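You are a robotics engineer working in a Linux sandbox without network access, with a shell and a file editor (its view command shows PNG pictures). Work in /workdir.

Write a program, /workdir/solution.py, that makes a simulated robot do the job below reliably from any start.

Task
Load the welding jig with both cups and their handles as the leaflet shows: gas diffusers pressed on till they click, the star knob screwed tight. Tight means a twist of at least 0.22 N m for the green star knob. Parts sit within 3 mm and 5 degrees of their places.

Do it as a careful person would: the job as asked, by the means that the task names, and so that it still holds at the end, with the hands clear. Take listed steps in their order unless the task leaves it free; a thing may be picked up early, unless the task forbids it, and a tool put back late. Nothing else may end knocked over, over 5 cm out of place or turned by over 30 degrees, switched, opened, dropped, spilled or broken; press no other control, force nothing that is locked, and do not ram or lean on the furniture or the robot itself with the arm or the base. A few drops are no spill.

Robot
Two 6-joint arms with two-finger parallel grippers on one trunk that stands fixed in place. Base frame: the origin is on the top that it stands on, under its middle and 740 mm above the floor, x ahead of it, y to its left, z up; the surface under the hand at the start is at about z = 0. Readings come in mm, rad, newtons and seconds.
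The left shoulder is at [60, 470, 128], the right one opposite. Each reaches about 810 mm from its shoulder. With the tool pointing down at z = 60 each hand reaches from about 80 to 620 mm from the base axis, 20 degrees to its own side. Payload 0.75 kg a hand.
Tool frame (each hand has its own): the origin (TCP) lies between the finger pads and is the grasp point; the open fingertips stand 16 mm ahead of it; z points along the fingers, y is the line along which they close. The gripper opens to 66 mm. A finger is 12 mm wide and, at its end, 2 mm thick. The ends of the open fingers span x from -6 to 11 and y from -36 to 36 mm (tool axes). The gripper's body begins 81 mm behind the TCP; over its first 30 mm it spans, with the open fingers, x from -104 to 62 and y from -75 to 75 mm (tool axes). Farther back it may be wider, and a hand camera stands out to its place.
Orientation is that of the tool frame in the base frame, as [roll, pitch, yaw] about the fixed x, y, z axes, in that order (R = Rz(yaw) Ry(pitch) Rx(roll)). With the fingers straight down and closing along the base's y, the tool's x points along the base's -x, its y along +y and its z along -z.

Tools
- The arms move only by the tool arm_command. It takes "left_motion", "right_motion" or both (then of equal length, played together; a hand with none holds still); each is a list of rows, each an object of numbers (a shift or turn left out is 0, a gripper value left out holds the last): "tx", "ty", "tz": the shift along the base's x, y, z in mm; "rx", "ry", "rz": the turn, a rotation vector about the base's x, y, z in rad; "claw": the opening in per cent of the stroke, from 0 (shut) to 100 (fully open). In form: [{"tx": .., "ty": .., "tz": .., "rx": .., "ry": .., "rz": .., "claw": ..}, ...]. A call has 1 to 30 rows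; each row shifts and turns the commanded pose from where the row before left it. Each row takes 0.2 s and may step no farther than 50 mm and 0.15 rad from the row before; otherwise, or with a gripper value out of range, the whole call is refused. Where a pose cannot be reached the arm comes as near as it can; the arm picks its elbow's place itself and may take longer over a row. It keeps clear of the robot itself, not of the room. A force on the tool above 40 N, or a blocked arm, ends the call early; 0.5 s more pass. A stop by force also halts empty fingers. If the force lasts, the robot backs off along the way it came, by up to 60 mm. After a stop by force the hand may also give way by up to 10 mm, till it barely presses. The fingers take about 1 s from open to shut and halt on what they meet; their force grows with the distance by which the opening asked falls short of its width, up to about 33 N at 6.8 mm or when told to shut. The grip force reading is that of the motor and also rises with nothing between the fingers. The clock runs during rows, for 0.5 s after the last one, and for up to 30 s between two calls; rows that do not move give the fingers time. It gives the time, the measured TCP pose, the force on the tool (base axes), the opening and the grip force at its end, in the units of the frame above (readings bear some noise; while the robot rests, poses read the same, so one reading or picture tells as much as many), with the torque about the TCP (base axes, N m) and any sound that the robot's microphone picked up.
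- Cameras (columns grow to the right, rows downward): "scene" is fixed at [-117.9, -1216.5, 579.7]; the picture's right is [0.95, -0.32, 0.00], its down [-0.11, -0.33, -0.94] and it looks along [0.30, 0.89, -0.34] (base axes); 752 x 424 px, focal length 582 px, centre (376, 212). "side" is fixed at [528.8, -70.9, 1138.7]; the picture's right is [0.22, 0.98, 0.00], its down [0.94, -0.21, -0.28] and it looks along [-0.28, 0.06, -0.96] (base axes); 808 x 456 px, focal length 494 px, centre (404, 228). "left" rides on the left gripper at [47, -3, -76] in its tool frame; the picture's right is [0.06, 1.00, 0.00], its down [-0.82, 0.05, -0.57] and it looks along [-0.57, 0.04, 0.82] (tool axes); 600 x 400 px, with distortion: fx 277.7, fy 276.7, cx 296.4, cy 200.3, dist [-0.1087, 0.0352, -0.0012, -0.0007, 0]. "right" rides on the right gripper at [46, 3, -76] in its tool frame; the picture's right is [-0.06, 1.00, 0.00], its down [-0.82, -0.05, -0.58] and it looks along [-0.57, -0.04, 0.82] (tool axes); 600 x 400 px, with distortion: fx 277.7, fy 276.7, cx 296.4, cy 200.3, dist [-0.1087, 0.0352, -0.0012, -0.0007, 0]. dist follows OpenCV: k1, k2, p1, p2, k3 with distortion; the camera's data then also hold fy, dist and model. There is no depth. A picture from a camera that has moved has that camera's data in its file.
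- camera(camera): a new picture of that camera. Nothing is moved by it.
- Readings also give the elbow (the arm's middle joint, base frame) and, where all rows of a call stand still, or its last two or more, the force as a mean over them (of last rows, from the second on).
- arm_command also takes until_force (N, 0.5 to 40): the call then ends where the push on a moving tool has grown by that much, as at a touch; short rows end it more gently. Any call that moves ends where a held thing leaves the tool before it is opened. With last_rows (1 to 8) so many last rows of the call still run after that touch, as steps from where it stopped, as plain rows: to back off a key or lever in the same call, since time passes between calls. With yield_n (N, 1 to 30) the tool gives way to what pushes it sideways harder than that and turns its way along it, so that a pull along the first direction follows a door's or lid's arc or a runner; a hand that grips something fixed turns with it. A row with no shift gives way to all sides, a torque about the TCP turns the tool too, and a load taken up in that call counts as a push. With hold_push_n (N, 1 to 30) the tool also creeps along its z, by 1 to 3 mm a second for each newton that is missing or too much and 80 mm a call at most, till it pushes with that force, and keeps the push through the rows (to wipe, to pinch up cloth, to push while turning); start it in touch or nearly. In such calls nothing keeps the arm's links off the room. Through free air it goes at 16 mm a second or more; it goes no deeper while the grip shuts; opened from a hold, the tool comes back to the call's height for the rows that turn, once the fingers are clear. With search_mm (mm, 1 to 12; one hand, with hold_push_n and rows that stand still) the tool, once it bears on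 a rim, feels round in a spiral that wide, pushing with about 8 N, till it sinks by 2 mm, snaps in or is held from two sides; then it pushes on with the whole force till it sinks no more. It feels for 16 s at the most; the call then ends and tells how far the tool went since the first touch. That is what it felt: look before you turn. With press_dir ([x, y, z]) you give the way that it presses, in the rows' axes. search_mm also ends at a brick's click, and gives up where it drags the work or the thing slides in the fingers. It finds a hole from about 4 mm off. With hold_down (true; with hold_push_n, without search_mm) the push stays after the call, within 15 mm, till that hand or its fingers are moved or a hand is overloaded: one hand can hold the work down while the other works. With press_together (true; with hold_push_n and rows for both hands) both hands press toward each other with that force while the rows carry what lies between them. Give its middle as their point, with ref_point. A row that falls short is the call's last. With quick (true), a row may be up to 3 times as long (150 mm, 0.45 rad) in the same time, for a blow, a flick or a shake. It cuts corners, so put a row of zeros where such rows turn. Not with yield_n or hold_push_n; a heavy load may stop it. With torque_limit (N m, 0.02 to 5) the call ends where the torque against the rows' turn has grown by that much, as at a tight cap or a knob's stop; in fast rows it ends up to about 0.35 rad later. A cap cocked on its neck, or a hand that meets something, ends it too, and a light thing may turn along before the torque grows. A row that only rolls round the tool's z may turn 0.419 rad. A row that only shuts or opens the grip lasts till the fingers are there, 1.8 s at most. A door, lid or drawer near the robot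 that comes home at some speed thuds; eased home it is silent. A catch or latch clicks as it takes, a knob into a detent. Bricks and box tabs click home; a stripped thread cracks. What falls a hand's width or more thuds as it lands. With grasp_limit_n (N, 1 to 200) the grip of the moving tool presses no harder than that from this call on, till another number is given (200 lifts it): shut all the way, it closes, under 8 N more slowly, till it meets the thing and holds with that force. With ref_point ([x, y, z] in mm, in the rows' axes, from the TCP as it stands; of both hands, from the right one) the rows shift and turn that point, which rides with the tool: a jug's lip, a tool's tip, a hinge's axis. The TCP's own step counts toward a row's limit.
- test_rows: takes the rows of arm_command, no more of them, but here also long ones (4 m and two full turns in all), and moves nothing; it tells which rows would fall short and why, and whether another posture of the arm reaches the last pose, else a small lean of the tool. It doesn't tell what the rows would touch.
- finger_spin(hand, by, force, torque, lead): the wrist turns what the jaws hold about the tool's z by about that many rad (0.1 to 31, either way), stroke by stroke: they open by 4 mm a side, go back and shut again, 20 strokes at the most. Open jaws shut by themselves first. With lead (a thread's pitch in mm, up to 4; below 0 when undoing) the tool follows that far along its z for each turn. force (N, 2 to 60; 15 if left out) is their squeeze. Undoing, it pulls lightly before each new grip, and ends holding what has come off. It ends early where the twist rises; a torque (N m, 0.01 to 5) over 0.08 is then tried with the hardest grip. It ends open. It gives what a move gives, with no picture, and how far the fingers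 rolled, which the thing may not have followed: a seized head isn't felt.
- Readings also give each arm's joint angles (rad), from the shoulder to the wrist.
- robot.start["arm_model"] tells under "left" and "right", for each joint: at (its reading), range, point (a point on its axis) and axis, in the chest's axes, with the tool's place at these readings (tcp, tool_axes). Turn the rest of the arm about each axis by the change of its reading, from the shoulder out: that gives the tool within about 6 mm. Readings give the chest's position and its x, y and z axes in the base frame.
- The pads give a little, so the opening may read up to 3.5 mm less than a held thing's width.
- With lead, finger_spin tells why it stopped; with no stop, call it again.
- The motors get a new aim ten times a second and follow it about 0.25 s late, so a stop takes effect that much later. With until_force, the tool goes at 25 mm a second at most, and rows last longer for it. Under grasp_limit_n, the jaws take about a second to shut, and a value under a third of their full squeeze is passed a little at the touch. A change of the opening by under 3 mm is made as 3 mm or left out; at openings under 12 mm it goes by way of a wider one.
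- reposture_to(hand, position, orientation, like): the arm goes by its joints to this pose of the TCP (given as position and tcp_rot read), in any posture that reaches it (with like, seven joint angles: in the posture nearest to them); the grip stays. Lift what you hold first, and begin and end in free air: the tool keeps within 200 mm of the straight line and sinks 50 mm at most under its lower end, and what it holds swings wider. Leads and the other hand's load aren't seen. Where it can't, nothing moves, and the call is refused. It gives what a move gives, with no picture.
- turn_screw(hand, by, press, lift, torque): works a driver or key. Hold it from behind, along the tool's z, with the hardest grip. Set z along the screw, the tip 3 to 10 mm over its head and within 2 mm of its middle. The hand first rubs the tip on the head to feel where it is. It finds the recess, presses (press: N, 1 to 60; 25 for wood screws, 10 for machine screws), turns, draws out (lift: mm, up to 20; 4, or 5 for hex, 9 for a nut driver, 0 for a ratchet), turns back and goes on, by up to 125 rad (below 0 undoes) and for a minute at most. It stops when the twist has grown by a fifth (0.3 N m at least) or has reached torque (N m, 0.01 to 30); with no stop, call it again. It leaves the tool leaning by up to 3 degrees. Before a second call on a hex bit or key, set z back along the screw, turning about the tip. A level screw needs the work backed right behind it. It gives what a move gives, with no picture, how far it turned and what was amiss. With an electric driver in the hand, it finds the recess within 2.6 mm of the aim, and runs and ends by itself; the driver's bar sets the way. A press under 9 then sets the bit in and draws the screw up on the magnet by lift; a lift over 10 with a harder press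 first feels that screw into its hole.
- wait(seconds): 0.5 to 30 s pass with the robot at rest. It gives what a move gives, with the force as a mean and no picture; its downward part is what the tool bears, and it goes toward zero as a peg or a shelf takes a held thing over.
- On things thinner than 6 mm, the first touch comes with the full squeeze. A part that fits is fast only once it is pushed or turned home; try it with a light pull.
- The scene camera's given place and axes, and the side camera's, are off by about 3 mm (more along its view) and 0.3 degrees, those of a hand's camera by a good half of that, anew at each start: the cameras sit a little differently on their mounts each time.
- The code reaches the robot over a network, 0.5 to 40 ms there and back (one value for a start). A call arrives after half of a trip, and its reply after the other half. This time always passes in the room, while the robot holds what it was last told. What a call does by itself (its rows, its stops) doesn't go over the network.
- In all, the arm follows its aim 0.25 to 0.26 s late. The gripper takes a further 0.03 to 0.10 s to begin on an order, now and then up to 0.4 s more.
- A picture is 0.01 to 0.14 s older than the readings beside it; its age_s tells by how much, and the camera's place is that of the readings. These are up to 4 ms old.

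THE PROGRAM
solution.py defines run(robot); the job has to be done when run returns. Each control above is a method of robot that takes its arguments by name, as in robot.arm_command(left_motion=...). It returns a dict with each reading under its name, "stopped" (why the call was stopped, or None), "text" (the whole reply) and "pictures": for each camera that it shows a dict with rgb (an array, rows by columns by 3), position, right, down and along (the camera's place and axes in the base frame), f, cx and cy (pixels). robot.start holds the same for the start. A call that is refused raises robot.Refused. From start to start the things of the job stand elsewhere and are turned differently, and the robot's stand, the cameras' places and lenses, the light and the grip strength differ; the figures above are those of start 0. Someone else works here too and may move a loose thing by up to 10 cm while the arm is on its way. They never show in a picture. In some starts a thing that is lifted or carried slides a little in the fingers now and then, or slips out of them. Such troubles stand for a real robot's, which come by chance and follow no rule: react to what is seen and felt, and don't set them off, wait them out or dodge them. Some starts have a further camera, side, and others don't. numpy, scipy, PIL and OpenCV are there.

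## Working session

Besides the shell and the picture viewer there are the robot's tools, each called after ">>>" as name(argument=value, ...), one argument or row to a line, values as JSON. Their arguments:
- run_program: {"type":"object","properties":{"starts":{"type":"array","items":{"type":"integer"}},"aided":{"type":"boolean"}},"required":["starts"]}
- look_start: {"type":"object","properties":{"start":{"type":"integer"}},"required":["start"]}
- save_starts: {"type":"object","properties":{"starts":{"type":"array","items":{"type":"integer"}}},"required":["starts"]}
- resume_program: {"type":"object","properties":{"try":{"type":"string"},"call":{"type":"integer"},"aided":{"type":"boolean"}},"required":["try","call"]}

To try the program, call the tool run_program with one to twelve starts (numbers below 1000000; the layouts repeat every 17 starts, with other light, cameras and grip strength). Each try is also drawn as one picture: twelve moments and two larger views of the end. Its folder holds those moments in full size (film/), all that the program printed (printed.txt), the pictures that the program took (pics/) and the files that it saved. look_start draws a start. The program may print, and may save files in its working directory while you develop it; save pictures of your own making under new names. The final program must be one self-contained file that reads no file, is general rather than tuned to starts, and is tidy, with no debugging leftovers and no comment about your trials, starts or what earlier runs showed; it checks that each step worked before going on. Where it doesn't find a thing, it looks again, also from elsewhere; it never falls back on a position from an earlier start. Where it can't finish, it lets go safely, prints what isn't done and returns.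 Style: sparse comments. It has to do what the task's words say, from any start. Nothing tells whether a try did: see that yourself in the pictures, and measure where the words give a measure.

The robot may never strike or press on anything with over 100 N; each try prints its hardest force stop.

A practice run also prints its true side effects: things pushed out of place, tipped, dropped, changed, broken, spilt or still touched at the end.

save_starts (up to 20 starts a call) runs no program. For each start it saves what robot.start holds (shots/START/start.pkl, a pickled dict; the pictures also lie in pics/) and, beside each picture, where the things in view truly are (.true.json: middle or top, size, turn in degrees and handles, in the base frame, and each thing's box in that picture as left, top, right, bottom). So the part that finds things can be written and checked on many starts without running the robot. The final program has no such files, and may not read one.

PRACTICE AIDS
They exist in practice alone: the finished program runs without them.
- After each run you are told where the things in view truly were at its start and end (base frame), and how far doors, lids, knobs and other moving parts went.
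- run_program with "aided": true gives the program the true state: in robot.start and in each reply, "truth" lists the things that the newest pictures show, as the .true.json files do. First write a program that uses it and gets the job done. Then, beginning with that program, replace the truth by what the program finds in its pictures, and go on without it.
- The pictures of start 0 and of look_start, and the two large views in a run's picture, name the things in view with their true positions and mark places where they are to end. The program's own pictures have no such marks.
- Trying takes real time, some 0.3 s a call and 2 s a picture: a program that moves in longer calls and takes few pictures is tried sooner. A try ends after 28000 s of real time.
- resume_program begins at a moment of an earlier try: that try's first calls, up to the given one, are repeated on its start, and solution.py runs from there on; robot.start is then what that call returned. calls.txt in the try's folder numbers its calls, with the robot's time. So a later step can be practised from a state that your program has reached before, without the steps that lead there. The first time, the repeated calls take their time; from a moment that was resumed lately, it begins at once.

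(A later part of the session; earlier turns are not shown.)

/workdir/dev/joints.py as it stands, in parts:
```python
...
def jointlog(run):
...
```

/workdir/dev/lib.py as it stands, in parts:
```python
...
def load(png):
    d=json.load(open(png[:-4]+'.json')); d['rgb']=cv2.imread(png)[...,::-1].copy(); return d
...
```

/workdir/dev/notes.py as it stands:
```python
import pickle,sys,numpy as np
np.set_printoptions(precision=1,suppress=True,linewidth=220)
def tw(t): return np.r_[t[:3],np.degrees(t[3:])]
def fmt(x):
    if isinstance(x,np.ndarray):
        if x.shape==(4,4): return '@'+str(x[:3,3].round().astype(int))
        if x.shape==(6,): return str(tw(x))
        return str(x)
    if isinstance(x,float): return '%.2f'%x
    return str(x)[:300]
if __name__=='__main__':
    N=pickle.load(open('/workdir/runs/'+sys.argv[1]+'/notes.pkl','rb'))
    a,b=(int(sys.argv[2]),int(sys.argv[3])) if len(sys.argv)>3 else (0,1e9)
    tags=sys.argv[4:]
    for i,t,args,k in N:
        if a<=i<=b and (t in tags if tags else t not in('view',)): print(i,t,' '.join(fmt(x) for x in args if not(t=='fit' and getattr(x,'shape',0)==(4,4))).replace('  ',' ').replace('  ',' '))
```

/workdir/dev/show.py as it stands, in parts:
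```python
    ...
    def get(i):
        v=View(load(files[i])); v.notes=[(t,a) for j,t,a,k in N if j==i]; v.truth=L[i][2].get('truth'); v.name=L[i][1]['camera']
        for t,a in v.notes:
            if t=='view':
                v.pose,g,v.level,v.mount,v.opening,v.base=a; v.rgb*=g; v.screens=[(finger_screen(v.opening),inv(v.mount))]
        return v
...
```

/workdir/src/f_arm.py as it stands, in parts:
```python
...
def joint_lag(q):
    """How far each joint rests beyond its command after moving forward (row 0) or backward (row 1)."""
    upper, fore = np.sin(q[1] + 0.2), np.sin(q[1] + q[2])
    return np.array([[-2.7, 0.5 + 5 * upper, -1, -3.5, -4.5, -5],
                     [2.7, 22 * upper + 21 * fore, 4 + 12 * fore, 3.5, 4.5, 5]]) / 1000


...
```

>>> run_program(
  starts=[3,9,2,0],
  aided=true,
)

```text
start 3: the program crashed; ended at 492 s after 330 calls; force stops 0; side effects: none; picture: runs/010_start3/film.png
truly, at the start (base frame, mm): copper nest middle [487.0, 350.0, 9.0], turned 32.0 degrees; blue handle block middle [385.0, 162.0, 23.0], turned -170.0 degrees; small steel cup middle [407.0, 504.0, 31.0], turned 118.0 degrees; small cup handle middle [300.0, 195.0, 6.0], turned 91.0 degrees; red pressure disc middle [210.0, 246.0, 16.0], turned 68.0 degrees; copper nest middle [377.0, 42.0, 9.0], turned 74.0 degrees; blue handle block middle [321.0, -193.0, 23.0], turned 142.0 degrees; small steel cup middle [266.0, -272.0, 31.0], turned 168.0 degrees; small cup handle middle [364.0, -318.0, 6.0], turned -80.0 degrees; red pressure disc middle [257.0, -400.0, 16.0], turned -100.0 degrees; grey clamp bar middle [113.0, 223.0, 6.0], turned 63.0 degrees; brass collar middle [369.0, 365.0, 6.0], turned -97.0 degrees; gas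 diffuser middle [451.0, 95.0, 27.0], turned 95.0 degrees; gas diffuser middle [424.0, -223.0, 27.0], turned -46.0 degrees; green star knob middle [495.0, -336.0, 12.0], turned 46.0 degrees; leaflet middle [619.0, -19.0, 133.0], turned -81.0 degrees
truly, at the end (base frame, mm): copper nest middle [260.0, 60.0, 25.0], turned 105.0 degrees; blue handle block middle [260.0, 106.0, 39.0], turned 90.0 degrees; small steel cup middle [260.0, 60.0, 57.0], turned 30.0 degrees; small cup handle middle [253.0, 169.0, 6.0], turned 84.0 degrees; red pressure disc middle [210.0, 242.0, 16.0], turned 69.0 degrees; copper nest middle [260.0, -60.0, 25.0], turned -150.0 degrees; blue handle block middle [260.0, -106.0, 39.0], turned -90.0 degrees; small steel cup middle [260.0, -60.0, 57.0], turned -150.0 degrees; small cup handle middle [260.0, -98.0, 60.0], turned -91.0 degrees; red pressure disc middle [260.0, -61.0, 98.0], turned -63.0 degrees; grey clamp bar middle [113.0, 223.0, 6.0], turned 63.0 degrees; brass collar middle [369.0, 365.0, 6.0], turned -97.0 degrees; gas diffuser middle [303.0, 100.0, 48.0], turned -153.0 degrees; gas diffuser middle [303.0, -100.0, 48.0], turned -90.0 degrees; green star knob middle [495.0, -336.0, 12.0], turned 46.0 degrees; espresso mug middle [623.0, 357.0, 31.0], turned -75.0 degrees
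the left arm stopped: stopped in row 5 (left hand): the held thing left the tool; the commanded pose is now the measured one
Traceback (most recent call last):
  File "solution.py", line 1177, in run
    try: _run(LOG)
         ~~~~^^^^^
  File "solution.py", line 1143, in run
    job.pick(m); job.place(m)
    ~~~~~~~~^^^
  File "solution.py", line 1037, in pick
    arm.line(shift(z=25) @ arm.pose, step=12)
    ~~~~~~~~^^^^^^^^^^^^^^^^^^^^^^^^^^^^^^^^^
  File "solution.py", line 749, in line
    self.glide(between(self.pose, T, step), **options)
    ~~~~~~~~~~^^^^^^^^^^^^^^^^^^^^^^^^^^^^^^^^^^^^^^^^
  File "solution.py", line 746, in glide
    self.follow(path, **options)
    ~~~~~~~~~~~^^^^^^^^^^^^^^^^^
  File "solution.py", line 738, in follow
    self.play(commands + commands[-1:] * 2 + [self.command_for(path[-1], 0)], **options)
    ~~~~~~~~~^^^^^^^^^^^^^^^^^^^^^^^^^^^^^^^^^^^^^^^^^^^^^^^^^^^^^^^^^^^^^^^^^^^^^^^^^^^
  File "solution.py", line 722, in play
    raise Trouble(f"the {self.name} arm stopped: {reply['stopped'] or 'out of reach'}")
<run_path>.Trouble: the left arm stopped: stopped in row 5 (left hand): the held thing left the tool; the commanded pose is now the measured one

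start 9: the program ran to its end; ended at 986 s after 456 calls; force stops 0; side effects: none; picture: runs/010_start9/film.png
truly, at the start (base frame, mm): copper nest middle [383.0, 147.0, 9.0], turned -51.0 degrees; blue handle block middle [501.0, 63.0, 23.0], turned -153.0 degrees; small steel cup middle [552.0, 235.0, 31.0], turned -158.0 degrees; small cup handle middle [306.0, 257.0, 6.0], turned 90.0 degrees; red pressure disc middle [495.0, 353.0, 16.0], turned -107.0 degrees; copper nest middle [546.0, -316.0, 9.0], turned -23.0 degrees; blue handle block middle [186.0, -261.0, 23.0], turned 114.0 degrees; small steel cup middle [342.0, -552.0, 31.0], turned 167.0 degrees; small cup handle middle [349.0, -316.0, 6.0], turned -110.0 degrees; red pressure disc middle [258.0, -466.0, 16.0], turned -40.0 degrees; grey clamp bar middle [455.0, -78.0, 6.0], turned 101.0 degrees; brass collar middle [303.0, 308.0, 6.0], turned 36.0 degrees; gas diffuser middle [334.0, 434.0, 27.0], turned -72.0 degrees; gas diffuser middle [347.0, -263.0, 27.0], turned -105.0 degrees; green star knob middle [563.0, -407.0, 12.0], turned -45.0 degrees; leaflet middle [653.0, -33.0, 133.0], turned -93.0 degrees
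truly, at the end (base frame, mm): copper nest middle [310.0, -110.0, 25.0], turned 44.0 degrees; blue handle block middle [310.0, 55.0, 39.0], turned 90.0 degrees; small steel cup middle [311.0, 10.0, 57.0], turned 120.0 degrees; small cup handle middle [226.0, 154.0, 6.0], turned 132.0 degrees; red pressure disc middle [310.0, -110.0, 98.0], turned 150.0 degrees; copper nest middle [310.0, 10.0, 25.0], turned 165.0 degrees; blue handle block middle [310.0, -155.0, 39.0], turned -90.0 degrees; small steel cup middle [311.0, -110.0, 57.0], turned -89.0 degrees; small cup handle middle [310.0, -149.0, 60.0], turned -90.0 degrees; red pressure disc middle [311.0, 10.0, 98.0], turned 15.0 degrees; grey clamp bar middle [311.0, -50.0, 104.0], turned 90.0 degrees; brass collar middle [310.0, -50.0, 116.0], turned -30.0 degrees; gas diffuser middle [353.0, 50.0, 48.0], turned -61.0 degrees; gas diffuser middle [353.0, -150.0, 48.0], turned -150.0 degrees; green star knob middle [310.0, -50.0, 135.0], turned 65.0 degrees; leaflet middle [653.0, -33.0, 133.0], turned -93.0 degrees
the copper nest is not between the fingers

start 2: the program ran to its end; ended at 185 s after 120 calls; force stops 0; side effects: none; picture: runs/010_start2/film.png
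truly, at the start (base frame, mm): copper nest middle [57.0, 179.0, 9.0], turned 48.0 degrees; blue handle block middle [84.0, 336.0, 23.0], turned 50.0 degrees; small steel cup middle [204.0, 275.0, 31.0], turned -83.0 degrees; small cup handle middle [306.0, 184.0, 6.0], turned 52.0 degrees; red pressure disc middle [373.0, 395.0, 16.0], turned -9.0 degrees; copper nest middle [29.0, -327.0, 9.0], turned 87.0 degrees; blue handle block middle [401.0, 12.0, 23.0], turned -25.0 degrees; small steel cup middle [493.0, -369.0, 31.0], turned -87.0 degrees; small cup handle middle [337.0, -317.0, 6.0], turned -99.0 degrees; red pressure disc middle [264.0, -391.0, 16.0], turned -27.0 degrees; grey clamp bar middle [165.0, -244.0, 6.0], turned -112.0 degrees; brass collar middle [90.0, 7.0, 6.0], turned -107.0 degrees; gas diffuser middle [376.0, 230.0, 27.0], turned 136.0 degrees; gas diffuser middle [250.0, -194.0, 27.0], turned -76.0 degrees; green star knob middle [393.0, -110.0, 12.0], turned 101.0 degrees; leaflet middle [549.0, 81.0, 133.0], turned -93.0 degrees
truly, at the end (base frame, mm): copper nest middle [210.0, 60.0, 25.0], turned 179.0 degrees; blue handle block middle [84.0, 336.0, 23.0], turned 50.0 degrees; small steel cup middle [204.0, 275.0, 31.0], turned -83.0 degrees; small cup handle middle [306.0, 184.0, 6.0], turned 52.0 degrees; red pressure disc middle [373.0, 395.0, 16.0], turned -9.0 degrees; copper nest middle [210.0, -60.0, 25.0], turned -57.0 degrees; blue handle block middle [210.0, -105.0, 39.0], turned -90.0 degrees; small steel cup middle [493.0, -369.0, 31.0], turned -87.0 degrees; small cup handle middle [337.0, -317.0, 6.0], turned -99.0 degrees; red pressure disc middle [264.0, -391.0, 16.0], turned -27.0 degrees; grey clamp bar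 middle [165.0, -244.0, 6.0], turned -112.0 degrees; brass collar middle [90.0, 7.0, 6.0], turned -107.0 degrees; gas diffuser middle [376.0, 230.0, 27.0], turned 136.0 degrees; gas diffuser middle [250.0, -194.0, 27.0], turned -76.0 degrees; green star knob middle [393.0, -110.0, 12.0], turned 101.0 degrees
the left arm stopped: out of reach
the left arm stopped: out of reach
the left arm stopped: out of reach
left blue handle block

start 0: the program ran to its end; ended at 267 s after 177 calls; force stops 0; side effects: none; picture: runs/010_start0/film.png
truly, at the start (base frame, mm): copper nest middle [162.0, 162.0, 9.0], turned 32.0 degrees; blue handle block middle [462.0, 143.0, 23.0], turned 159.0 degrees; small steel cup middle [285.0, 236.0, 31.0], turned 16.0 degrees; small cup handle middle [392.0, 301.0, 6.0], turned 47.0 degrees; red pressure disc middle [478.0, 313.0, 16.0], turned -73.0 degrees; copper nest middle [361.0, -269.0, 9.0], turned 174.0 degrees; blue handle block middle [357.0, -357.0, 23.0], turned -50.0 degrees; small steel cup middle [288.0, -368.0, 31.0], turned 104.0 degrees; small cup handle middle [462.0, -286.0, 6.0], turned -111.0 degrees; red pressure disc middle [497.0, -354.0, 16.0], turned 99.0 degrees; grey clamp bar middle [447.0, 11.0, 6.0], turned -135.0 degrees; brass collar middle [265.0, 147.0, 6.0], turned -109.0 degrees; gas diffuser middle [215.0, 385.0, 27.0], turned -49.0 degrees; gas diffuser middle [169.0, -290.0, 27.0], turned -10.0 degrees; green star knob middle [439.0, -176.0, 12.0], turned 177.0 degrees; leaflet middle [653.0, -69.0, 133.0], turned -88.0 degrees
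truly, at the end (base frame, mm): copper nest middle [310.0, -110.0, 25.0], turned 104.0 degrees; blue handle block middle [310.0, 56.0, 39.0], turned 90.0 degrees; small steel cup middle [285.0, 236.0, 31.0], turned 16.0 degrees; small cup handle middle [392.0, 301.0, 6.0], turned 47.0 degrees; red pressure disc middle [478.0, 313.0, 16.0], turned -73.0 degrees; copper nest middle [310.0, 10.0, 25.0], turned -91.0 degrees; blue handle block middle [310.0, -155.0, 39.0], turned -90.0 degrees; small steel cup middle [288.0, -368.0, 31.0], turned 104.0 degrees; small cup handle middle [462.0, -286.0, 6.0], turned -111.0 degrees; red pressure disc middle [497.0, -354.0, 16.0], turned 99.0 degrees; grey clamp bar middle [447.0, 11.0, 6.0], turned -135.0 degrees; brass collar middle [265.0, 147.0, 6.0], turned -109.0 degrees; gas diffuser middle [215.0, 385.0, 27.0], turned -49.0 degrees; gas diffuser middle [353.0, -150.0, 48.0], turned -92.0 degrees; green star knob middle [439.0, -176.0, 12.0], turned 177.0 degrees
the gas diffuser is not where it was
the gas diffuser is not where it was
the gas diffuser is not where it was
left gas diffuser
```

```bash
cd /workdir/dev; python3 notes.py 010_start9 0 999 move grip over dip down press spin trouble | cut -c1-150; python3 - <<'E'
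import pickle
for r in ['010_start9','010_start3','010_start2','010_start0']:
    L=pickle.load(open('/workdir/runs/'+r+'/log.pkl','rb'))
    print(sum(r.get('wall',0) for _,_,r in L), L[-1][2]['cpu'])
    for i,(n,kw,r) in enumerate(L):
        x=[l for l in r['text'].split('\n') if not l.startswith(('clock','left','right','chest'))]
        if x and n not in('camera','start'): print(i,n,r.get('clock'),' | '.join(x)[:330])
E
```

```text
26 move copper nest left 1.00 @[-5 0 19] @[ 71 197 0] @[ 0 60 16]
33 grip copper nest 0.00 [-0.7 0.5 -0.9 -0. 0.2 -0.2]
33 trouble the copper nest is not between the fingers
36 move copper nest right 1.04 @[-5 0 19] @[ 234 -266 0] @[ 0 60 16]
42 grip copper nest 57.70 [ 0.2 0.1 -0.3 -0.2 -0.1 0.1]
56 over [-0.1 0.1 10.8 -0.3 0.4 -0.3]
57 dip [-0.2 -0.5 3. -1.1 0.8 -0.3]
59 down [ 0.3 -0. 0.7 0.1 -0.1 -0.1]
63 move copper nest left 9.58 @[ 2 0 20] @[167 168 0] @[ 0 -60 16]
71 grip copper nest 58.00 [-0.6 -0.1 -0.7 -0.1 0.1 0.3]
84 over [-0.6 0. 14. -0.2 0.8 0. ]
85 dip [-1.4 0.8 8.6 0.3 1. -0. ]
87 down [-0.5 -0.4 0. 0.2 -0.5 -0.5]
91 move blue handle block right 0.51 @[ 8 0 24] @[-126 -212 0] @[ 0 -106 16]
99 grip blue handle block 25.20 [-0. -1.1 0.1 -0.1 0.2 -0.3]
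107 over [ 0.6 0.3 12. 0.4 0.3 0. ]
108 dip [-0.3 -1.1 8.9 -0. 0.7 -0.1]
110 down [ 0. 1.4 0.8 0.2 -0.2 0.1]
114 move blue handle block left 4.29 @[ 5 0 24] @[189 113 0] @[ 0 106 16]
128 grip blue handle block 25.50 [-0.7 -0.4 0. 0.2 -0.1 -0.1]
141 over [ 0.6 -0.6 12. -0.6 0.1 -0.1]
142 dip [-0.5 0.6 6.9 0.1 0.4 -0.1]
144 down [ 0.4 -0.7 0.4 -0.1 0. 0.3]
148 move gas diffuser right 1.75 @[-5 0 19] @[ 35 -213 0] @[ 43 -100 20]
155 grip gas diffuser 17.10 [ 0.3 0. -0.9 -0.1 0.1 0. ]
168 over [ 0.6 0.1 16.2 0.3 0.2 0. ]
169 dip [ 0.1 -0.4 10.4 -0.1 0.6 0.1]
171 down [-0.2 -0. 1.3 -0.1 0.1 -0.1]
173 press 5 [-0. -0.2 1.3 0. 0.1 -0.1] [0.9, -0.5, 7.8] False
174 press 10 [-0.2 -0.6 0.3 -0. 0.2 0.1] [-2.6, -2.1, 9.0] False
175 press 15 [-0.2 -0.6 0.2 -0. -0. 0.1] [-2.7, -2.7, 11.5] False
176 press 20 [-0. -0.4 -3.4 -0.2 0.1 -0. ] [2.8, 2.0, 16.5] False
177 press 25 [-0. -0.4 -3.5 -0.1 0.1 -0.1] [2.8, 2.0, 19.7] False
178 press 30 [ 0.2 -0.5 -3.9 -0.1 -0.2 -0.1] [0.8, 1.7, 20.8] False
182 move gas diffuser left 1.78 @[-5 0 19] @[ 21 484 0] @[ 43 100 20]
190 grip gas diffuser 17.10 [-0.2 0.2 -1. 0.3 0.1 0.1]
203 over [ 0.4 -0.6 16.7 -0.2 0.3 -0.1]
204 dip [ 0.1 -0.4 11.3 0. 0.6 -0.1]
206 down [ 0.1 -0.1 1.7 -0. 0.1 0. ]
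208 press 5 [ 0.1 -0. 1.6 -0.2 -0.2 -0.1] [-1.3, 1.9, 3.7] False
209 press 10 [ 0.3 0. 1.2 -0.4 0.1 0.2] [-3.3, 3.9, 11.6] False
210 press 15 [ 0.3 0.4 0.1 -0. 0. 0.1] [0.6, -0.7, 15.2] False
211 press 20 [ 0.1 0.3 -0.6 -0.2 -0.1 0. ] [1.3, -1.9, 18.3] False
212 press 25 [ 0.2 0.2 -6.8 0.3 0. -0.3] [2.9, -3.8, 18.3] False
213 press 30 [ 0.2 0.2 -6.9 0.2 -0.1 -0.1] [1.1, -3.7, 22.6] False
217 move steel cup right 0.11 @[-3 0 50] @[ 30 -502 0] @[ 0 -60 26]
225 grip steel cup 49.00 [ 0.1 0.1 -0. 0.2 0.2 0.2]
233 over [ 0.4 0.4 10.8 0.2 0.2 0.1]
234 dip [-0.6 -1.2 4.8 -0.6 0.7 0.3]
236 down [ 0.8 0.3 0.5 0.1 0.1 -0. ]
240 move steel cup left 0.12 @[-3 0 50] @[239 285 0] @[ 0 60 26]
249 grip steel cup 48.70 [-0.2 -0. -2. 0. 0.3 -0.3]
262 over [ 0.7 -0.9 11.4 -0.1 -0. 0. ]
263 dip [ 0.4 -0.1 5.9 0.4 0.3 -0. ]
265 down [ 0.8 -0.6 -0.2 -0.2 -0.2 -0.1]
269 move cup handle left 4.05 @[12 -7 16] @[ -7 307 0] @[ 6 99 72]
274 grip cup handle 0.80 [-0. -0.2 -0.5 0.2 0.5 -0.2]
282 over [-0.1 -0.2 38.3 -0.1 -0.1 -0. ]
283 dip [-0.5 -0.8 33. 0.2 0.2 -0.2]
285 down [ 5.2 -4. 25.6 -3.6 -1.9 0.5]
290 move cup handle right 4.09 @[12 7 16] @[ 37 -266 0] @[ 6 -99 72]
298 grip cup handle 0.80 [-0.4 -0.1 0.1 0.1 -0.1 0.1]
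309 over [ 0.1 0.2 37.4 0.3 0.6 -0.1]
310 dip [ 0.2 -0.1 31.8 -0.6 0.8 -0. ]
312 down [ 0.5 -0.1 2.8 0.4 0. 0.1]
317 move red pressure disc right 0.02 @[-3 0 35] @[ -54 -417 0] @[ 0 60 82]
323 grip red pressure disc 12.90 [-0.8 -0.5 -0.7 -0. 0.1 -0.3]
336 over [ 0.6 0.1 12.8 0.5 0.3 0. ]
337 dip [ 0.6 -0.4 7.5 -0.2 0.7 0.1]
339 down [ 0.6 -0.6 1.6 -0.1 0. 0. ]
343 move red pressure disc left 2.39 @[ 1 0 36] @[182 403 0] @[ 0 -60 82]
350 grip red pressure disc 12.90 [-0.5 0.1 -0.2 0. 0.4 0.2]
363 over [ 1. -0.2 9.6 0.1 0. 0. ]
364 dip [ 0.2 1.2 0.7 1. 0.5 -0.2]
366 down [ 0.6 0. 0.2 -0.2 -0.1 0.1]
370 move grey clamp bar right 0.23 @[-3 0 19] @[143 -28 0] @[ 0 0 98]
379 grip grey clamp bar 25.80 [-0.4 0.1 -0.4 -0. 0.1 0.1]
392 over [-0.1 -0.3 40.4 0.6 0.6 0. ]
393 dip [ 0.9 -0.1 29.4 -0.4 1.2 0.2]
395 down [ 0.5 -1.3 0.8 0.3 -0.1 0.2]
399 move brass collar left 1.77 @[-1 0 20] @[-10 358 0] @[ 0 0 110]
406 grip brass collar 21.00 [ 0.4 -0. 0.3 0.1 -0.3 0.1]
419 over [ 1.5 -0.2 28.3 -0.5 0.3 0.2]
420 dip [ 1. -0.4 24.6 -0.1 0.6 0.2]
422 down [ 0.4 -0. 6.3 -0.8 -0.5 -0.2]
426 move green star knob right 0.02 @[ 3 0 28] @[ 251 -357 0] @[ 0 0 122]
432 grip green star knob 37.80 [ 0.5 0.7 -0.7 0. -0. 0.2]
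445 over [ 0.5 -0. 18.5 0.1 -0. -0. ]
446 dip [ 0.2 -0.7 14.1 -0.6 0.3 0.3]
447 down [ 0.2 -0.6 14.1 -0.5 0.4 0.4]
449 spin clock: 717.6
left_position: [266.8, 459.8, 293.2]
left_tcp_rot: [-3.068, 0.007, 3.066]
left_ft_force: [0.3, -0.2, 0.7]
left_mean force: [0.04, 0.1, -0.13]
left_torque: [0.01, 0.03, -0.01]
left_finger_gap: 35.8
left_gripper_force: 0.1
left_joint angles: [-0.021, -0.476, 0.0, 1.81, 0.075, 1.808, -0.08 1.69
450 spin clock: 781.0
left_position: [266.8, 459.8, 293.2]
left_tcp_rot: [-3.068, 0.007, 3.066]
left_ft_force: [-0.5, -1.0, 0.0]
left_mean force: [-0.08, -0.02, 0.16]
left_torque: [-0.02, 0.02, -0.02]
left_finger_gap: 35.8
left_gripper_force: 0.1
left_joint angles: [-0.021, -0.476, 0.0, 1.81, 0.075, 1.808, - 5.83
451 spin clock: 850.9
left_position: [266.8, 459.8, 293.3]
left_tcp_rot: [-3.068, 0.007, 3.066]
left_ft_force: [-0.6, -0.9, 0.7]
left_mean force: [0.06, -0.04, 0.03]
left_torque: [-0.02, -0.02, 0.0]
left_finger_gap: 35.8
left_gripper_force: 0.0
left_joint angles: [-0.021, -0.476, 0.0, 1.81, 0.075, 1.808, -0. 3.83
452 spin clock: 915.9
left_position: [266.8, 459.8, 293.3]
left_tcp_rot: [-3.068, 0.007, 3.065]
left_ft_force: [0.2, 0.3, -0.4]
left_mean force: [-0.13, -0.04, -0.11]
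left_torque: [-0.01, -0.01, -0.01]
left_finger_gap: 35.8
left_gripper_force: 0.1
left_joint angles: [-0.021, -0.476, 0.0, 1.81, 0.075, 1.808, 0.27
453 spin clock: 983.1
left_position: [266.8, 459.8, 293.3]
left_tcp_rot: [-3.068, 0.007, 3.065]
left_ft_force: [-0.2, 0.3, -0.4]
left_mean force: [-0.09, 0.11, -0.13]
left_torque: [0.04, 0.0, -0.02]
left_finger_gap: 35.8
left_gripper_force: 0.1
left_joint angles: [-0.021, -0.476, 0.0, 1.81, 0.075, 1.808, -0. -2.21
748.0946865081787 25.422808611
174 arm_command 270.2 heard: snap
210 arm_command 318.3 heard: snap
449 finger_spin 717.6 fingers rolled: 5.62 | strokes: 5
450 finger_spin 781.0 fingers rolled: 3.351 | strokes: 4
451 finger_spin 850.9 fingers rolled: 9.093 | strokes: 6
452 finger_spin 915.9 fingers rolled: 6.283 | strokes: 7
453 finger_spin 983.1 fingers rolled: 12.409 | strokes: 7
417.9834394454956 20.924448483
146 arm_command 235.1 heard: snap
184 arm_command 289.8 heard: snap
330 arm_command 491.5 stopped in row 5 (left hand): the held thing left the tool; the commanded pose is now the measured one
154.57196688652039 10.886689024
224.13729882240295 15.549394039
153 arm_command 236.6 heard: snap
```

```bash
cd /workdir/dev; export OMP_NUM_THREADS=1 OPENBLAS_NUM_THREADS=1; python3 - <<'E'
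import pickle
L=pickle.load(open('/workdir/runs/010_start9/log.pkl','rb'))
for i in (447,449,450,453):
    r=L[i][2]; print(i,{k:v for k,v in r.items() if not k.startswith(('left','chest','text','truth','stack','pic'))})
print([k for k in L[174][2] if not k.startswith(('left','right'))], L[174][2].get('heard'))
E
tail -5 ../runs/010_start9/printed.txt; python3 show.py hs 010_start9 271 274 277 279 284 286 289 298 303 311 313 317;  python3 notes.py 010_start9 269 317 fit jig
```

```text
447 {'stopped': None, 'taken': '', 'wall': 0.886082649230957, 'cpu': 25.125871819}
449 {'stopped': None, 'clock': 717.6, 'right_position': [307.3, -49.3, 154.5], 'right_tcp_rot': [-3.088, -0.003, 1.1], 'right_ft_force': [-0.7, -0.3, -0.8], 'right_mean force': [-0.56, -0.5, -0.92], 'right_torque': [0.07, -0.14, 0.01], 'right_finger_gap': 65.8, 'right_gripper_force': 0.0, 'right_joint angles': [1.018, 0.468, 0.0, 1.154, 0.054, 1.52, 3.056], 'right_elbow': [159.1, -309.9, 369.1], 'fingers rolled': 5.62, 'strokes': 5, 'wall': 33.70812511444092, 'cpu': 25.314482361}
450 {'stopped': None, 'clock': 781.0, 'right_position': [307.4, -48.6, 158.6], 'right_tcp_rot': [-3.093, -0.005, 1.101], 'right_ft_force': [-1.1, -0.9, -1.0], 'right_mean force': [0.3, 0.97, 0.54], 'right_torque': [0.1, -0.15, 0.03], 'right_finger_gap': 66.1, 'right_gripper_force': 0.1, 'right_joint angles': [1.019, 0.468, 0.0, 1.14, 0.049, 1.532, 3.058], 'right_elbow': [158.9, -309.1, 368.9], 'fingers rolled': 3.351, 'strokes': 4, 'wall': 31.643253803253174, 'cpu': 25.334591887}
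453 {'stopped': None, 'clock': 983.1, 'right_position': [307.3, -49.9, 150.6], 'right_tcp_rot': [-3.091, -0.023, 1.587], 'right_ft_force': [2.0, 3.6, 1.1], 'right_mean force': [2.48, 3.94, 1.16], 'right_torque': [-0.1, 0.04, 0.02], 'right_finger_gap': 57.7, 'right_gripper_force': 0.1, 'right_joint angles': [1.016, 0.473, 0.0, 1.157, 0.056, 1.518, 2.567], 'right_elbow': [160.1, -309.1, 367.9], 'fingers rolled': 12.409, 'strokes': 7, 'wall': 45.46508502960205, 'cpu': 25.404199734}
['stopped', 'text', 'clock', 'chest position', 'chest axes', 'heard', 'truth', 'pictures', 'wall', 'cpu', 'stack'] snap
the copper nest is not between the fingers
269 jig left 0.93 406.30 [ 0. -0. 0.1 0. -0. -0. ]
269 fit steel cup 0.73 313.52 [ 0.4 -0.5 0.1 0.2 0.4 -0. ]
271 jig left 0.00 0.00 [-0. 0. 0. -0. -0. 0.]
271 fit cup handle 0.77 429.86 [ 0.5 -0.2 -0.1 0. 0. -0.2]
274 jig left 0.00 0.00 [-0. 0. 0. 0. -0. -0.]
274 fit cup handle 0.41 287.95 [ 0.1 0.5 0. 0. -0. 0.3]
277 jig left 0.51 418.91 [-0.1 -0.2 -0.4 0. -0. -0. ]
277 fit cup handle 0.45 283.36 [ 0.1 -0.4 -0.2 -0.2 -0.4 0.5]
277 fit cup handle 0.65 315.71 [-0.1 4.9 0.3 1.2 0.2 -0.5]
279 jig left 0.68 258.86 [-0.3 0.7 0.8 -0.1 0.1 -0.1]
279 fit cup handle 0.58 316.65 [ 0. 0.5 0.1 0.2 0.2 -0.4]
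284 jig left 0.77 275.40 [-0.2 0.5 0.7 -0. 0.1 -0.1]
284 fit cup handle 0.55 297.51 [ 0.1 -1. -0.4 -0.7 -0.3 0.4]
284 fit cup handle 0.56 296.57 [ 0.1 -0.9 -0.7 -0.7 -0.1 0. ]
286 jig left 0.69 241.91 [-0.4 0.6 0.5 -0. 0.1 -0.1]
286 fit cup handle 0.47 259.81 [ 0.1 0.7 0.2 0.5 0.3 -1. ]
286 fit cup handle 0.49 261.42 [ 0.1 0.6 0.6 1.2 0.3 -0.8]
290 jig left 0.93 433.29 [ 0. 0.6 0.6 -0.1 0.1 -0.1]
290 fit cup handle 0.20 227.69 [ 0.1 -0.5 -0.4 0. 0. 0. ]
293 jig right 0.94 109.09 [ 0.5 0.1 0.1 0. 0.1 -0.1]
293 fit cup handle 0.88 398.51 [-0.5 2.2 -0.2 0. 0. 0.3]
298 jig right 0.00 0.00 [ 0. 0. 0. 0. 0. -0.]
298 fit cup handle 0.63 279.92 [0.2 0.3 0. 0. 0. 0.4]
301 jig right 0.72 231.73 [-0.8 -0.5 0.7 0.1 -0.1 0.1]
301 fit cup handle 0.53 280.43 [ 0.1 0.3 0.1 0.3 0. -0. ]
301 fit cup handle 0.65 317.62 [ 0.1 -4.9 1.4 -3.4 -0.3 -0.6]
303 jig right 0.61 224.48 [-0.6 -0.8 0.9 0.2 -0. 0.1]
303 fit cup handle 0.31 324.89 [-0. -1.3 0.4 -0.4 0.2 0.4]
303 fit cup handle 0.35 344.25 [ 0. -3.2 0.9 -0.9 0.1 0.1]
311 jig right 0.67 290.47 [-0.9 -0.6 0.8 0.1 -0.1 0.1]
311 fit cup handle 0.48 314.85 [ 0. -0.4 0.2 -0. 0. -0.2]
311 fit cup handle 0.51 318.45 [ 0.2 -0.2 0.1 2.7 -0. 0. ]
313 jig right 0.87 328.71 [-1. -0.5 0.8 0.1 -0.1 0.2]
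313 fit cup handle 0.50 101.88 [ 0.1 0. -0. -0.1 0. 0.2]
313 fit cup handle 0.53 227.36 [-0.1 5.1 -0.7 8.2 0.3 0.1]
317 jig right 0.91 391.46 [-0.3 -0.1 0.3 0. -0.1 -0. ]
317 fit cup handle 0.84 217.54 [-0.2 0.9 -0.4 0.3 0.3 0.2]
```

View /workdir/pics/s.png

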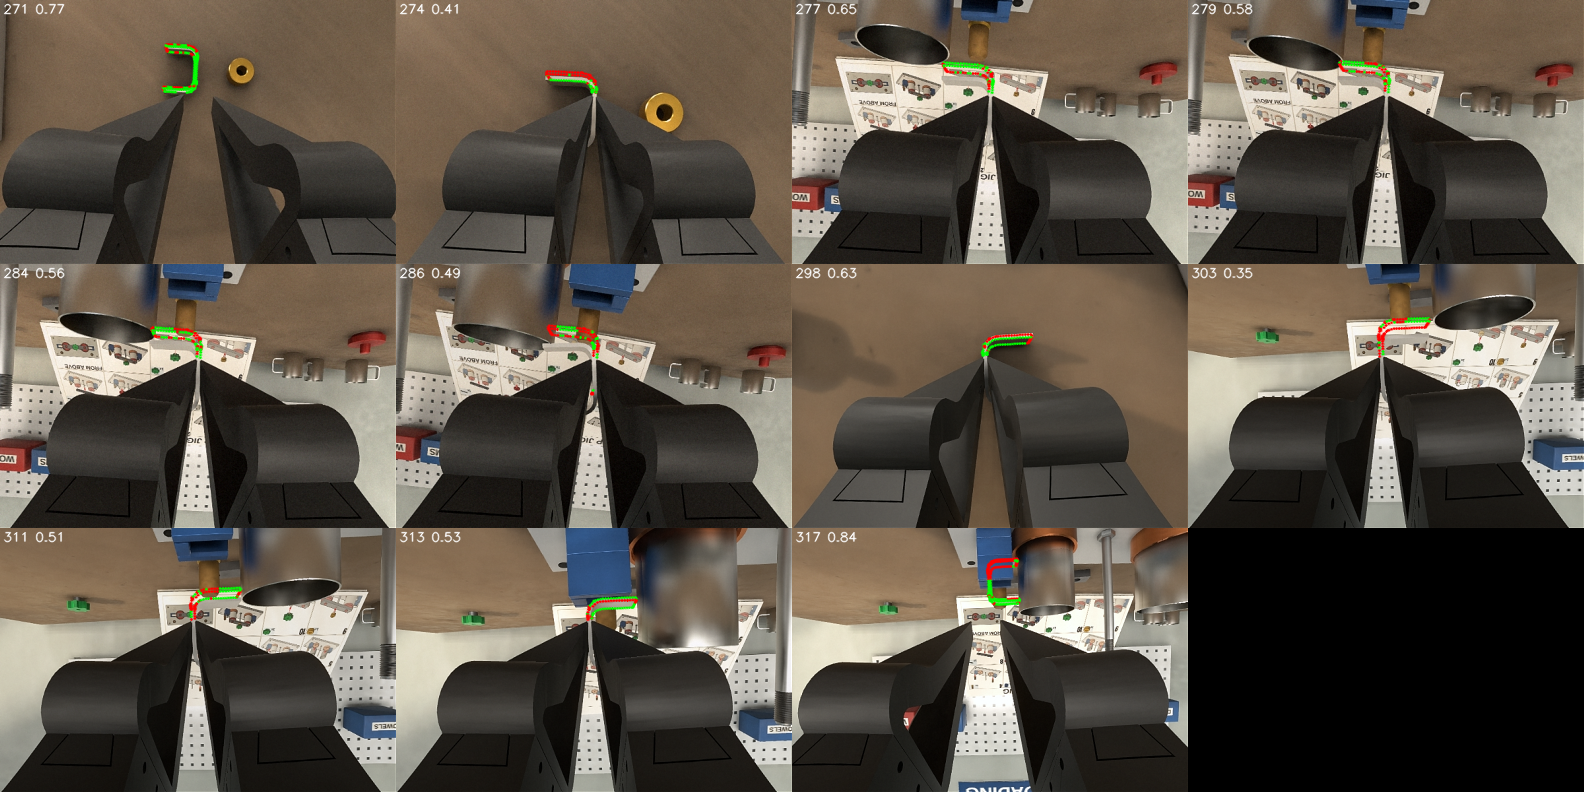

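```bash
cd /workdir/dev; export OMP_NUM_THREADS=1 OPENBLAS_NUM_THREADS=1; python3 - <<'E'
import pickle
L=pickle.load(open('/workdir/runs/010_start9/log.pkl','rb'))
for i in (421,423,426,447,448,456):
    print(i,[t for t in L[i][2]['truth'] if 'knob' in t['name'] or 'collar' in t['name']])
E
tail -14 ../runs/010_start9/calls.txt | cut -c1-120; python3 notes.py 010_start9 426 450 nudge fit jig; python3 notes.py 010_start3 318 335;  python3 notes.py 010_start0 160 166; python3 notes.py 010_start2 100 112;  python3 - <<'E'
import pickle
L=pickle.load(open('/workdir/runs/010_start2/log.pkl','rb'))
for i,c in enumerate(L):
    if 'out of reach' in c[2]['text']: print(i,[l for l in c[2]['text'].split('\n') if 'reach' in l], c[2]['left_position'],c[2]['left_tcp_rot'],c[2]['left_joint angles']); break
E
```

```text
421 [{'name': 'brass collar', 'centre': [311.0, -51.0, 141.0], 'size': [22.0, 22.0, 12.0], 'yaw': -30.0, 'tilt': 2, 'foot_top_z': [134.0, 147.0]}, {'name': 'green star knob', 'centre': [563.0, -407.0, 12.0], 'size': [40.0, 39.0, 24.0], 'yaw': -45.0, 'tilt': 0, 'foot_top_z': [0.0, 24.0]}]
423 [{'name': 'brass collar', 'centre': [310.0, -50.0, 122.0], 'size': [22.0, 22.0, 12.0], 'yaw': -30.0, 'tilt': 5, 'foot_top_z': [115.0, 130.0]}, {'name': 'green star knob', 'centre': [563.0, -407.0, 12.0], 'size': [40.0, 39.0, 24.0], 'yaw': -45.0, 'tilt': 0, 'foot_top_z': [0.0, 24.0]}]
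426 [{'name': 'brass collar', 'centre': [310.0, -50.0, 116.0], 'size': [22.0, 22.0, 12.0], 'yaw': -30.0, 'tilt': 0, 'foot_top_z': [110.0, 122.0]}, {'name': 'green star knob', 'centre': [563.0, -407.0, 12.0], 'size': [40.0, 39.0, 24.0], 'yaw': -45.0, 'tilt': 0, 'foot_top_z': [0.0, 24.0]}]
447 [{'name': 'brass collar', 'centre': [310.0, -50.0, 116.0], 'size': [22.0, 22.0, 12.0], 'yaw': -30.0, 'tilt': 0, 'foot_top_z': [110.0, 122.0]}, {'name': 'green star knob', 'centre': [311.0, -49.0, 147.0], 'size': [40.0, 39.0, 24.0], 'yaw': 0.0, 'tilt': 0, 'foot_top_z': [135.0, 159.0]}]
448 [{'name': 'brass collar', 'centre': [310.0, -50.0, 116.0], 'size': [22.0, 22.0, 12.0], 'yaw': -30.0, 'tilt': 0, 'foot_top_z': [110.0, 122.0]}, {'name': 'green star knob', 'centre': [311.0, -49.0, 147.0], 'size': [40.0, 39.0, 24.0], 'yaw': 0.0, 'tilt': 0, 'foot_top_z': [135.0, 159.0]}]
456 [{'name': 'brass collar', 'centre': [310.0, -50.0, 116.0], 'size': [22.0, 22.0, 12.0], 'yaw': -30.0, 'tilt': 0, 'foot_top_z': [110.0, 122.0]}, {'name': 'green star knob', 'centre': [310.0, -50.0, 135.0], 'size': [40.0, 39.0, 24.0], 'yaw': 65.0, 'tilt': 0, 'foot_top_z': [123.0, 147.0]}]
443 645.8 s arm_command
444 647.1 s arm_command
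445 648.7 s arm_command
446 650.0 s arm_command
447 650.0 s camera
448 650.1 s camera
449 717.6 s finger_spin
450 781.0 s finger_spin
451 850.9 s finger_spin
452 915.9 s finger_spin
453 983.1 s finger_spin
454 983.9 s arm_command
455 986.0 s arm_command
456 986.0 s camera
426 jig left 0.93 202.39 [-0.2 0. 0.1 0. -0.1 -0. ]
426 fit brass collar 0.78 180.58 [ 0.4 0.1 0.5 -0.1 0.5 -0. ]
429 jig right 0.00 0.00 [ 0. 0. -0. 0. -0. -0.]
429 fit green star knob 0.98 436.53 [ 1.6 0.1 0.9 -0. 0. 0.1]
430 nudge [ 0.5 0.7 -0.4 -0.1 -0.1 0. ]
432 jig right 0.00 0.00 [-0. 0. -0. 0. 0. -0.]
432 fit green star knob 0.98 643.36 [-0.4 -0.6 0. 0. 0. -0.6]
435 jig right 1.00 135.72 [-0. -0.1 0.1 0. -0. -0. ]
435 fit green star knob 0.97 644.40 [-0.5 0.1 0. 0.3 0.4 -0.6]
437 jig right 1.00 119.12 [-0.1 -0.1 0.1 0. -0. 0. ]
437 fit green star knob 0.96 644.29 [ 0. 0. -0. 0.1 -0. 0. ]
437 nudge [-0.6 0.3 -0.3 0.2 -0.3 0.1]
438 nudge [-0.6 0.3 -0.5 0.2 -0.3 0.1]
439 nudge [-0.4 0.7 -0.3 0.4 -0.5 0.1]
440 nudge [-0.7 0.1 -1. 0.2 -0.4 0.1]
441 nudge [-0.7 -0.1 -1.5 -0.5 -0.3 0.1]
442 nudge [-0.7 -0.2 0.2 -0.3 -0.6 0.1]
443 nudge [ 0.5 0.8 -0.7 -0.1 -0.9 -0. ]
444 nudge [-0.2 0.5 -2.1 -0.3 -0.9 -0. ]
447 jig right 1.00 108.35 [-0.1 -0.1 0.1 0. -0. 0. ]
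447 fit green star knob 0.97 644.14 [ 0. 0. -0. 0.1 -0. 0.1]
448 jig right 1.00 108.35 [-0.1 -0.1 0.1 0. -0. 0. ]
448 fit green star knob 0.96 644.10 [ 0. 0. -0. 0. -0. 0.]
318 jig right 1.00 171.58 [-0.2 -0.2 0.1 0. -0. 0. ]
318 fit red pressure disc 0.93 362.35 [ 0.5 0.6 -1.9 0.5 -1.6 -0. ]
318 inhand [ 0.5 0.6 -1.9 0.5 -1.6 -0. ]
319 down [ 0.7 -0.2 0.6 0.1 -0.2 -0. ]
320 jig right 1.00 164.06 [-0.2 -0.1 0.2 0. -0. 0. ]
320 fit red pressure disc 0.90 240.44 [ 0.7 -0. -0.6 -0.2 -1.6 -0.1]
320 inhand [ 0.7 -0. -0.6 -0.2 -1.6 -0.1]
323 jig right 0.97 192.04 [-0.1 -0.2 0.2 0.1 -0. 0. ]
323 fit red pressure disc 0.93 234.47 [ 0.1 0.5 -1. -0.5 -0.9 -0. ]
323 move red pressure disc left 0.04 @[-3 0 35] @[-52 245 0] @[ 0 60 82]
326 jig left 0.97 103.60 [-0.1 -0.1 -0.1 0. -0. 0. ]
326 fit red pressure disc 0.96 271.75 [-0.1 -2. 0.2 0. 0. 0. ]
327 nudge [-0.1 0.6 0.2 0.1 -0. 0.4]
329 jig left 0.70 30.25 [-0. -0. 0. 0. 0. 0.]
329 fit red pressure disc 0.95 340.95 [ 0.3 0.3 0.1 -0. 0. 0. ]
329 grip red pressure disc 12.90 [-0.1 0.7 0.1 0.1 -0.1 0.4]
330 trouble the left arm stopped: stopped in row 5 (left hand): the held thing left the tool; the commanded pose is now the measured one
161 jig right 1.00 185.35 [ 0.1 0. 0.1 0. 0. -0. ]
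161 fit gas diffuser 0.95 266.96 [-0. -0.2 -0.2 -0.3 0.1 -0. ]
161 move gas diffuser left 1.78 @[-5 0 19] @[-102 435 0] @[ 43 100 20]
164 jig left 0.00 0.00 [-0. -0. 0. -0. -0. -0.]
164 fit gas diffuser 0.37 251.70 [-2.7 -0.3 0. 0. -0. -0. ]
164 trouble the gas diffuser is not where it was
100 dip [-0.5 1.3 4.6 -0. 0.5 0.1]
101 jig left 0.88 306.52 [-0.1 -0. 0. -0. 0. 0. ]
101 fit blue handle block 0.92 535.39 [ 0.1 -0. -0.1 -0.1 -0. 0. ]
101 inhand [ 0.1 -0. -0.1 -0.1 -0. 0. ]
102 down [-0.1 1.2 0.9 -0. 0.1 0. ]
103 jig left 0.88 315.73 [-0. -0.2 0. -0. 0. 0. ]
103 fit blue handle block 0.92 527.66 [ 0. -0. -0. 0. -0.1 -0.1]
103 inhand [ 0. -0. -0. 0. -0.1 -0.1]
106 jig left 0.89 325.19 [ 0.1 0.1 0. -0. -0. 0. ]
106 fit blue handle block 0.98 323.99 [-1. -0.2 1.4 -0.1 -0.6 -0. ]
106 move blue handle block left 4.61 @[ 8 0 24] @[-132 335 0] @[ 0 106 16]
108 jig left 0.00 0.00 [-0. 0. 0. -0. -0. 0.]
108 fit blue handle block 0.98 354.85 [ 4.2 -3.9 0.8 0. 0. -0.2]
109 trouble the left arm stopped: out of reach
112 move blue handle block left 4.61 @[ 8 0 24] @[-132 335 0] @[ 0 106 16]
109 ["left hand out of reach, approached as far as the arm can: row 1 (row 1: the arm would meet the robot's body; short by 10.0 mm and 0.0 rad)"] [86.5, 344.5, 92.5] [3.117, 0.012, -2.262] [1.354, -0.7, 0.0, 2.623, 0.005, 1.244, 2.231]
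```

```bash
cd /workdir/dev; export OMP_NUM_THREADS=1 OPENBLAS_NUM_THREADS=1; python3 - <<'E'
from joints import *
D=jointlog('010_start9')
np.set_printoptions(precision=1,formatter={'float':lambda x:'%5.1f'%x})
for d in D:
    if 436<=d['i']<=446 or 410<=d['i']<=419:
        print(d['i'],'lead',(d['cs'][0]-d['q0']+joint_lag(d['q']).mean(0))*1000,'end',(d['c']-d['q0']+joint_lag(d['q']).mean(0))*1000,'dq',(d['q']-d['q0'])*1000)
print(np.ptp(joint_lag(d['q']),axis=0)*500)
E
```

```text
410 lead [  5.1  26.7   8.5  -5.9   8.8   0.2] end [  4.6  35.1   1.5  -0.3   6.6  -0.5] dq [  5.3  40.4   1.7  -4.3  12.1   5.6]
412 lead [  0.7  -2.7   0.7  -7.7 -14.0  -2.9] end [  0.7  -2.7   0.7  -1.0  -6.8  -2.9] dq [ -0.0   1.3  -1.9  -8.5  -6.6   0.0]
413 lead [  0.7 -19.9   0.7  14.4   8.8  -5.0] end [  0.7  -3.7   0.7   8.6   2.0  -3.8] dq [  1.1  -1.0   0.8   4.3   2.4   1.5]
414 lead [  0.7  -2.7   0.7  -4.6  -1.6  -5.8] end [  0.7  -2.7   0.7   1.5  -1.6  -4.2] dq [  0.6   0.0   0.6  -5.9  -2.6   0.6]
415 lead [  0.7  -2.7   0.7  11.7   8.2  -3.6] end [  0.7  -2.7   0.7   6.4   1.1  -3.6] dq [  0.8  -0.1  -3.6   6.3   9.9   1.2]
416 lead [  0.7  14.8   0.7  -7.5 -12.2  -3.6] end [  0.7  -1.4   0.7  -2.9  -6.0  -3.6] dq [ -0.4   1.4  -1.1  -4.8  -0.3   0.0]
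417 lead [  0.7  -2.7   0.7   3.1 -11.9  -7.0] end [  0.7  -2.7   0.7   3.1  -5.1  -5.1] dq [  0.4  -0.0  -4.1  -0.1  -1.9   0.5]
418 lead [  0.7  -2.7  11.4  -3.0  -3.1  -7.4] end [  0.7  -2.7   4.9   1.9  -3.1  -5.2] dq [  0.4  -0.1   7.5  -5.8  -1.5   0.3]
419 lead [  0.7  -2.7  -8.0  11.6  -3.1  -7.7] end [  0.7  -2.7  -2.1   7.5  -3.1  -5.2] dq [  0.4  -0.9   1.1   8.4  -7.4  -5.5]
436 lead [  6.3  -9.2  42.0  -6.7 -32.6  -3.7] end [  4.9  -9.0  56.1  -9.6 -49.5  -4.5] dq [  3.4  -0.6  51.8  -5.9 -50.3  -5.9]
438 lead [ -0.5  -8.7   9.5   2.3  -4.0  -2.5] end [ -0.5  -8.7   9.5   0.9  -4.0  -0.8] dq [  0.0  -0.0  -0.7  -0.0   0.7   0.0]
439 lead [ -0.5   9.7   9.5   3.3  -4.0  -3.1] end [ -0.5  -7.8   9.5   1.4  -4.0  -1.1] dq [ -0.3   2.0  -2.6   0.5   4.6  -0.1]
440 lead [ -0.5  -8.9   9.5   4.4 -10.3  -3.8] end [ -0.5  -8.9   9.5   2.1  -6.0  -1.6] dq [ -0.2  -1.0  -0.7   0.5  -2.4  -0.3]
441 lead [ -0.5 -32.7  30.7   5.2 -21.3  -4.3] end [ -0.5 -15.4  23.3   2.4 -17.0  -1.7] dq [ -1.5  -9.2  13.2   3.9 -14.4  -2.2]
442 lead [ -0.5  11.5   9.6   4.2   2.4  -3.5] end [ -0.5  -5.3   9.6   1.6  -1.7  -1.0] dq [ -1.6   6.9  -5.6   3.8   5.3  -1.4]
443 lead [ -0.5  -9.1   9.6   3.3   1.6  -3.5] end [ -0.5  -9.1   9.6   0.9  -1.8  -1.1] dq [ -0.2  -1.9   0.1   2.6   6.6  -1.9]
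444 lead [ -0.5   8.4   9.6  -1.1 -12.1   0.3] end [ -0.5  -7.7   9.6  -1.1  -9.3   0.3] dq [ -1.6  -1.2  -2.6   1.6  -0.3  -1.7]
445 lead [ 12.7  12.1   9.6 -19.4 -10.6  11.4] end [  7.9  -4.5   9.6 -17.2  -7.1   9.0] dq [  7.3   5.1  -8.1 -15.9   5.5   7.7]
446 lead [ -0.3  20.0   9.6  -1.2  -6.6   0.5] end [ -0.3   3.5   9.6  -1.2  -6.6   0.5] dq [  0.3   8.7   0.7  -0.6   2.9  -4.6]
[  2.7  15.4   8.4   3.5   4.5   5.0]
```

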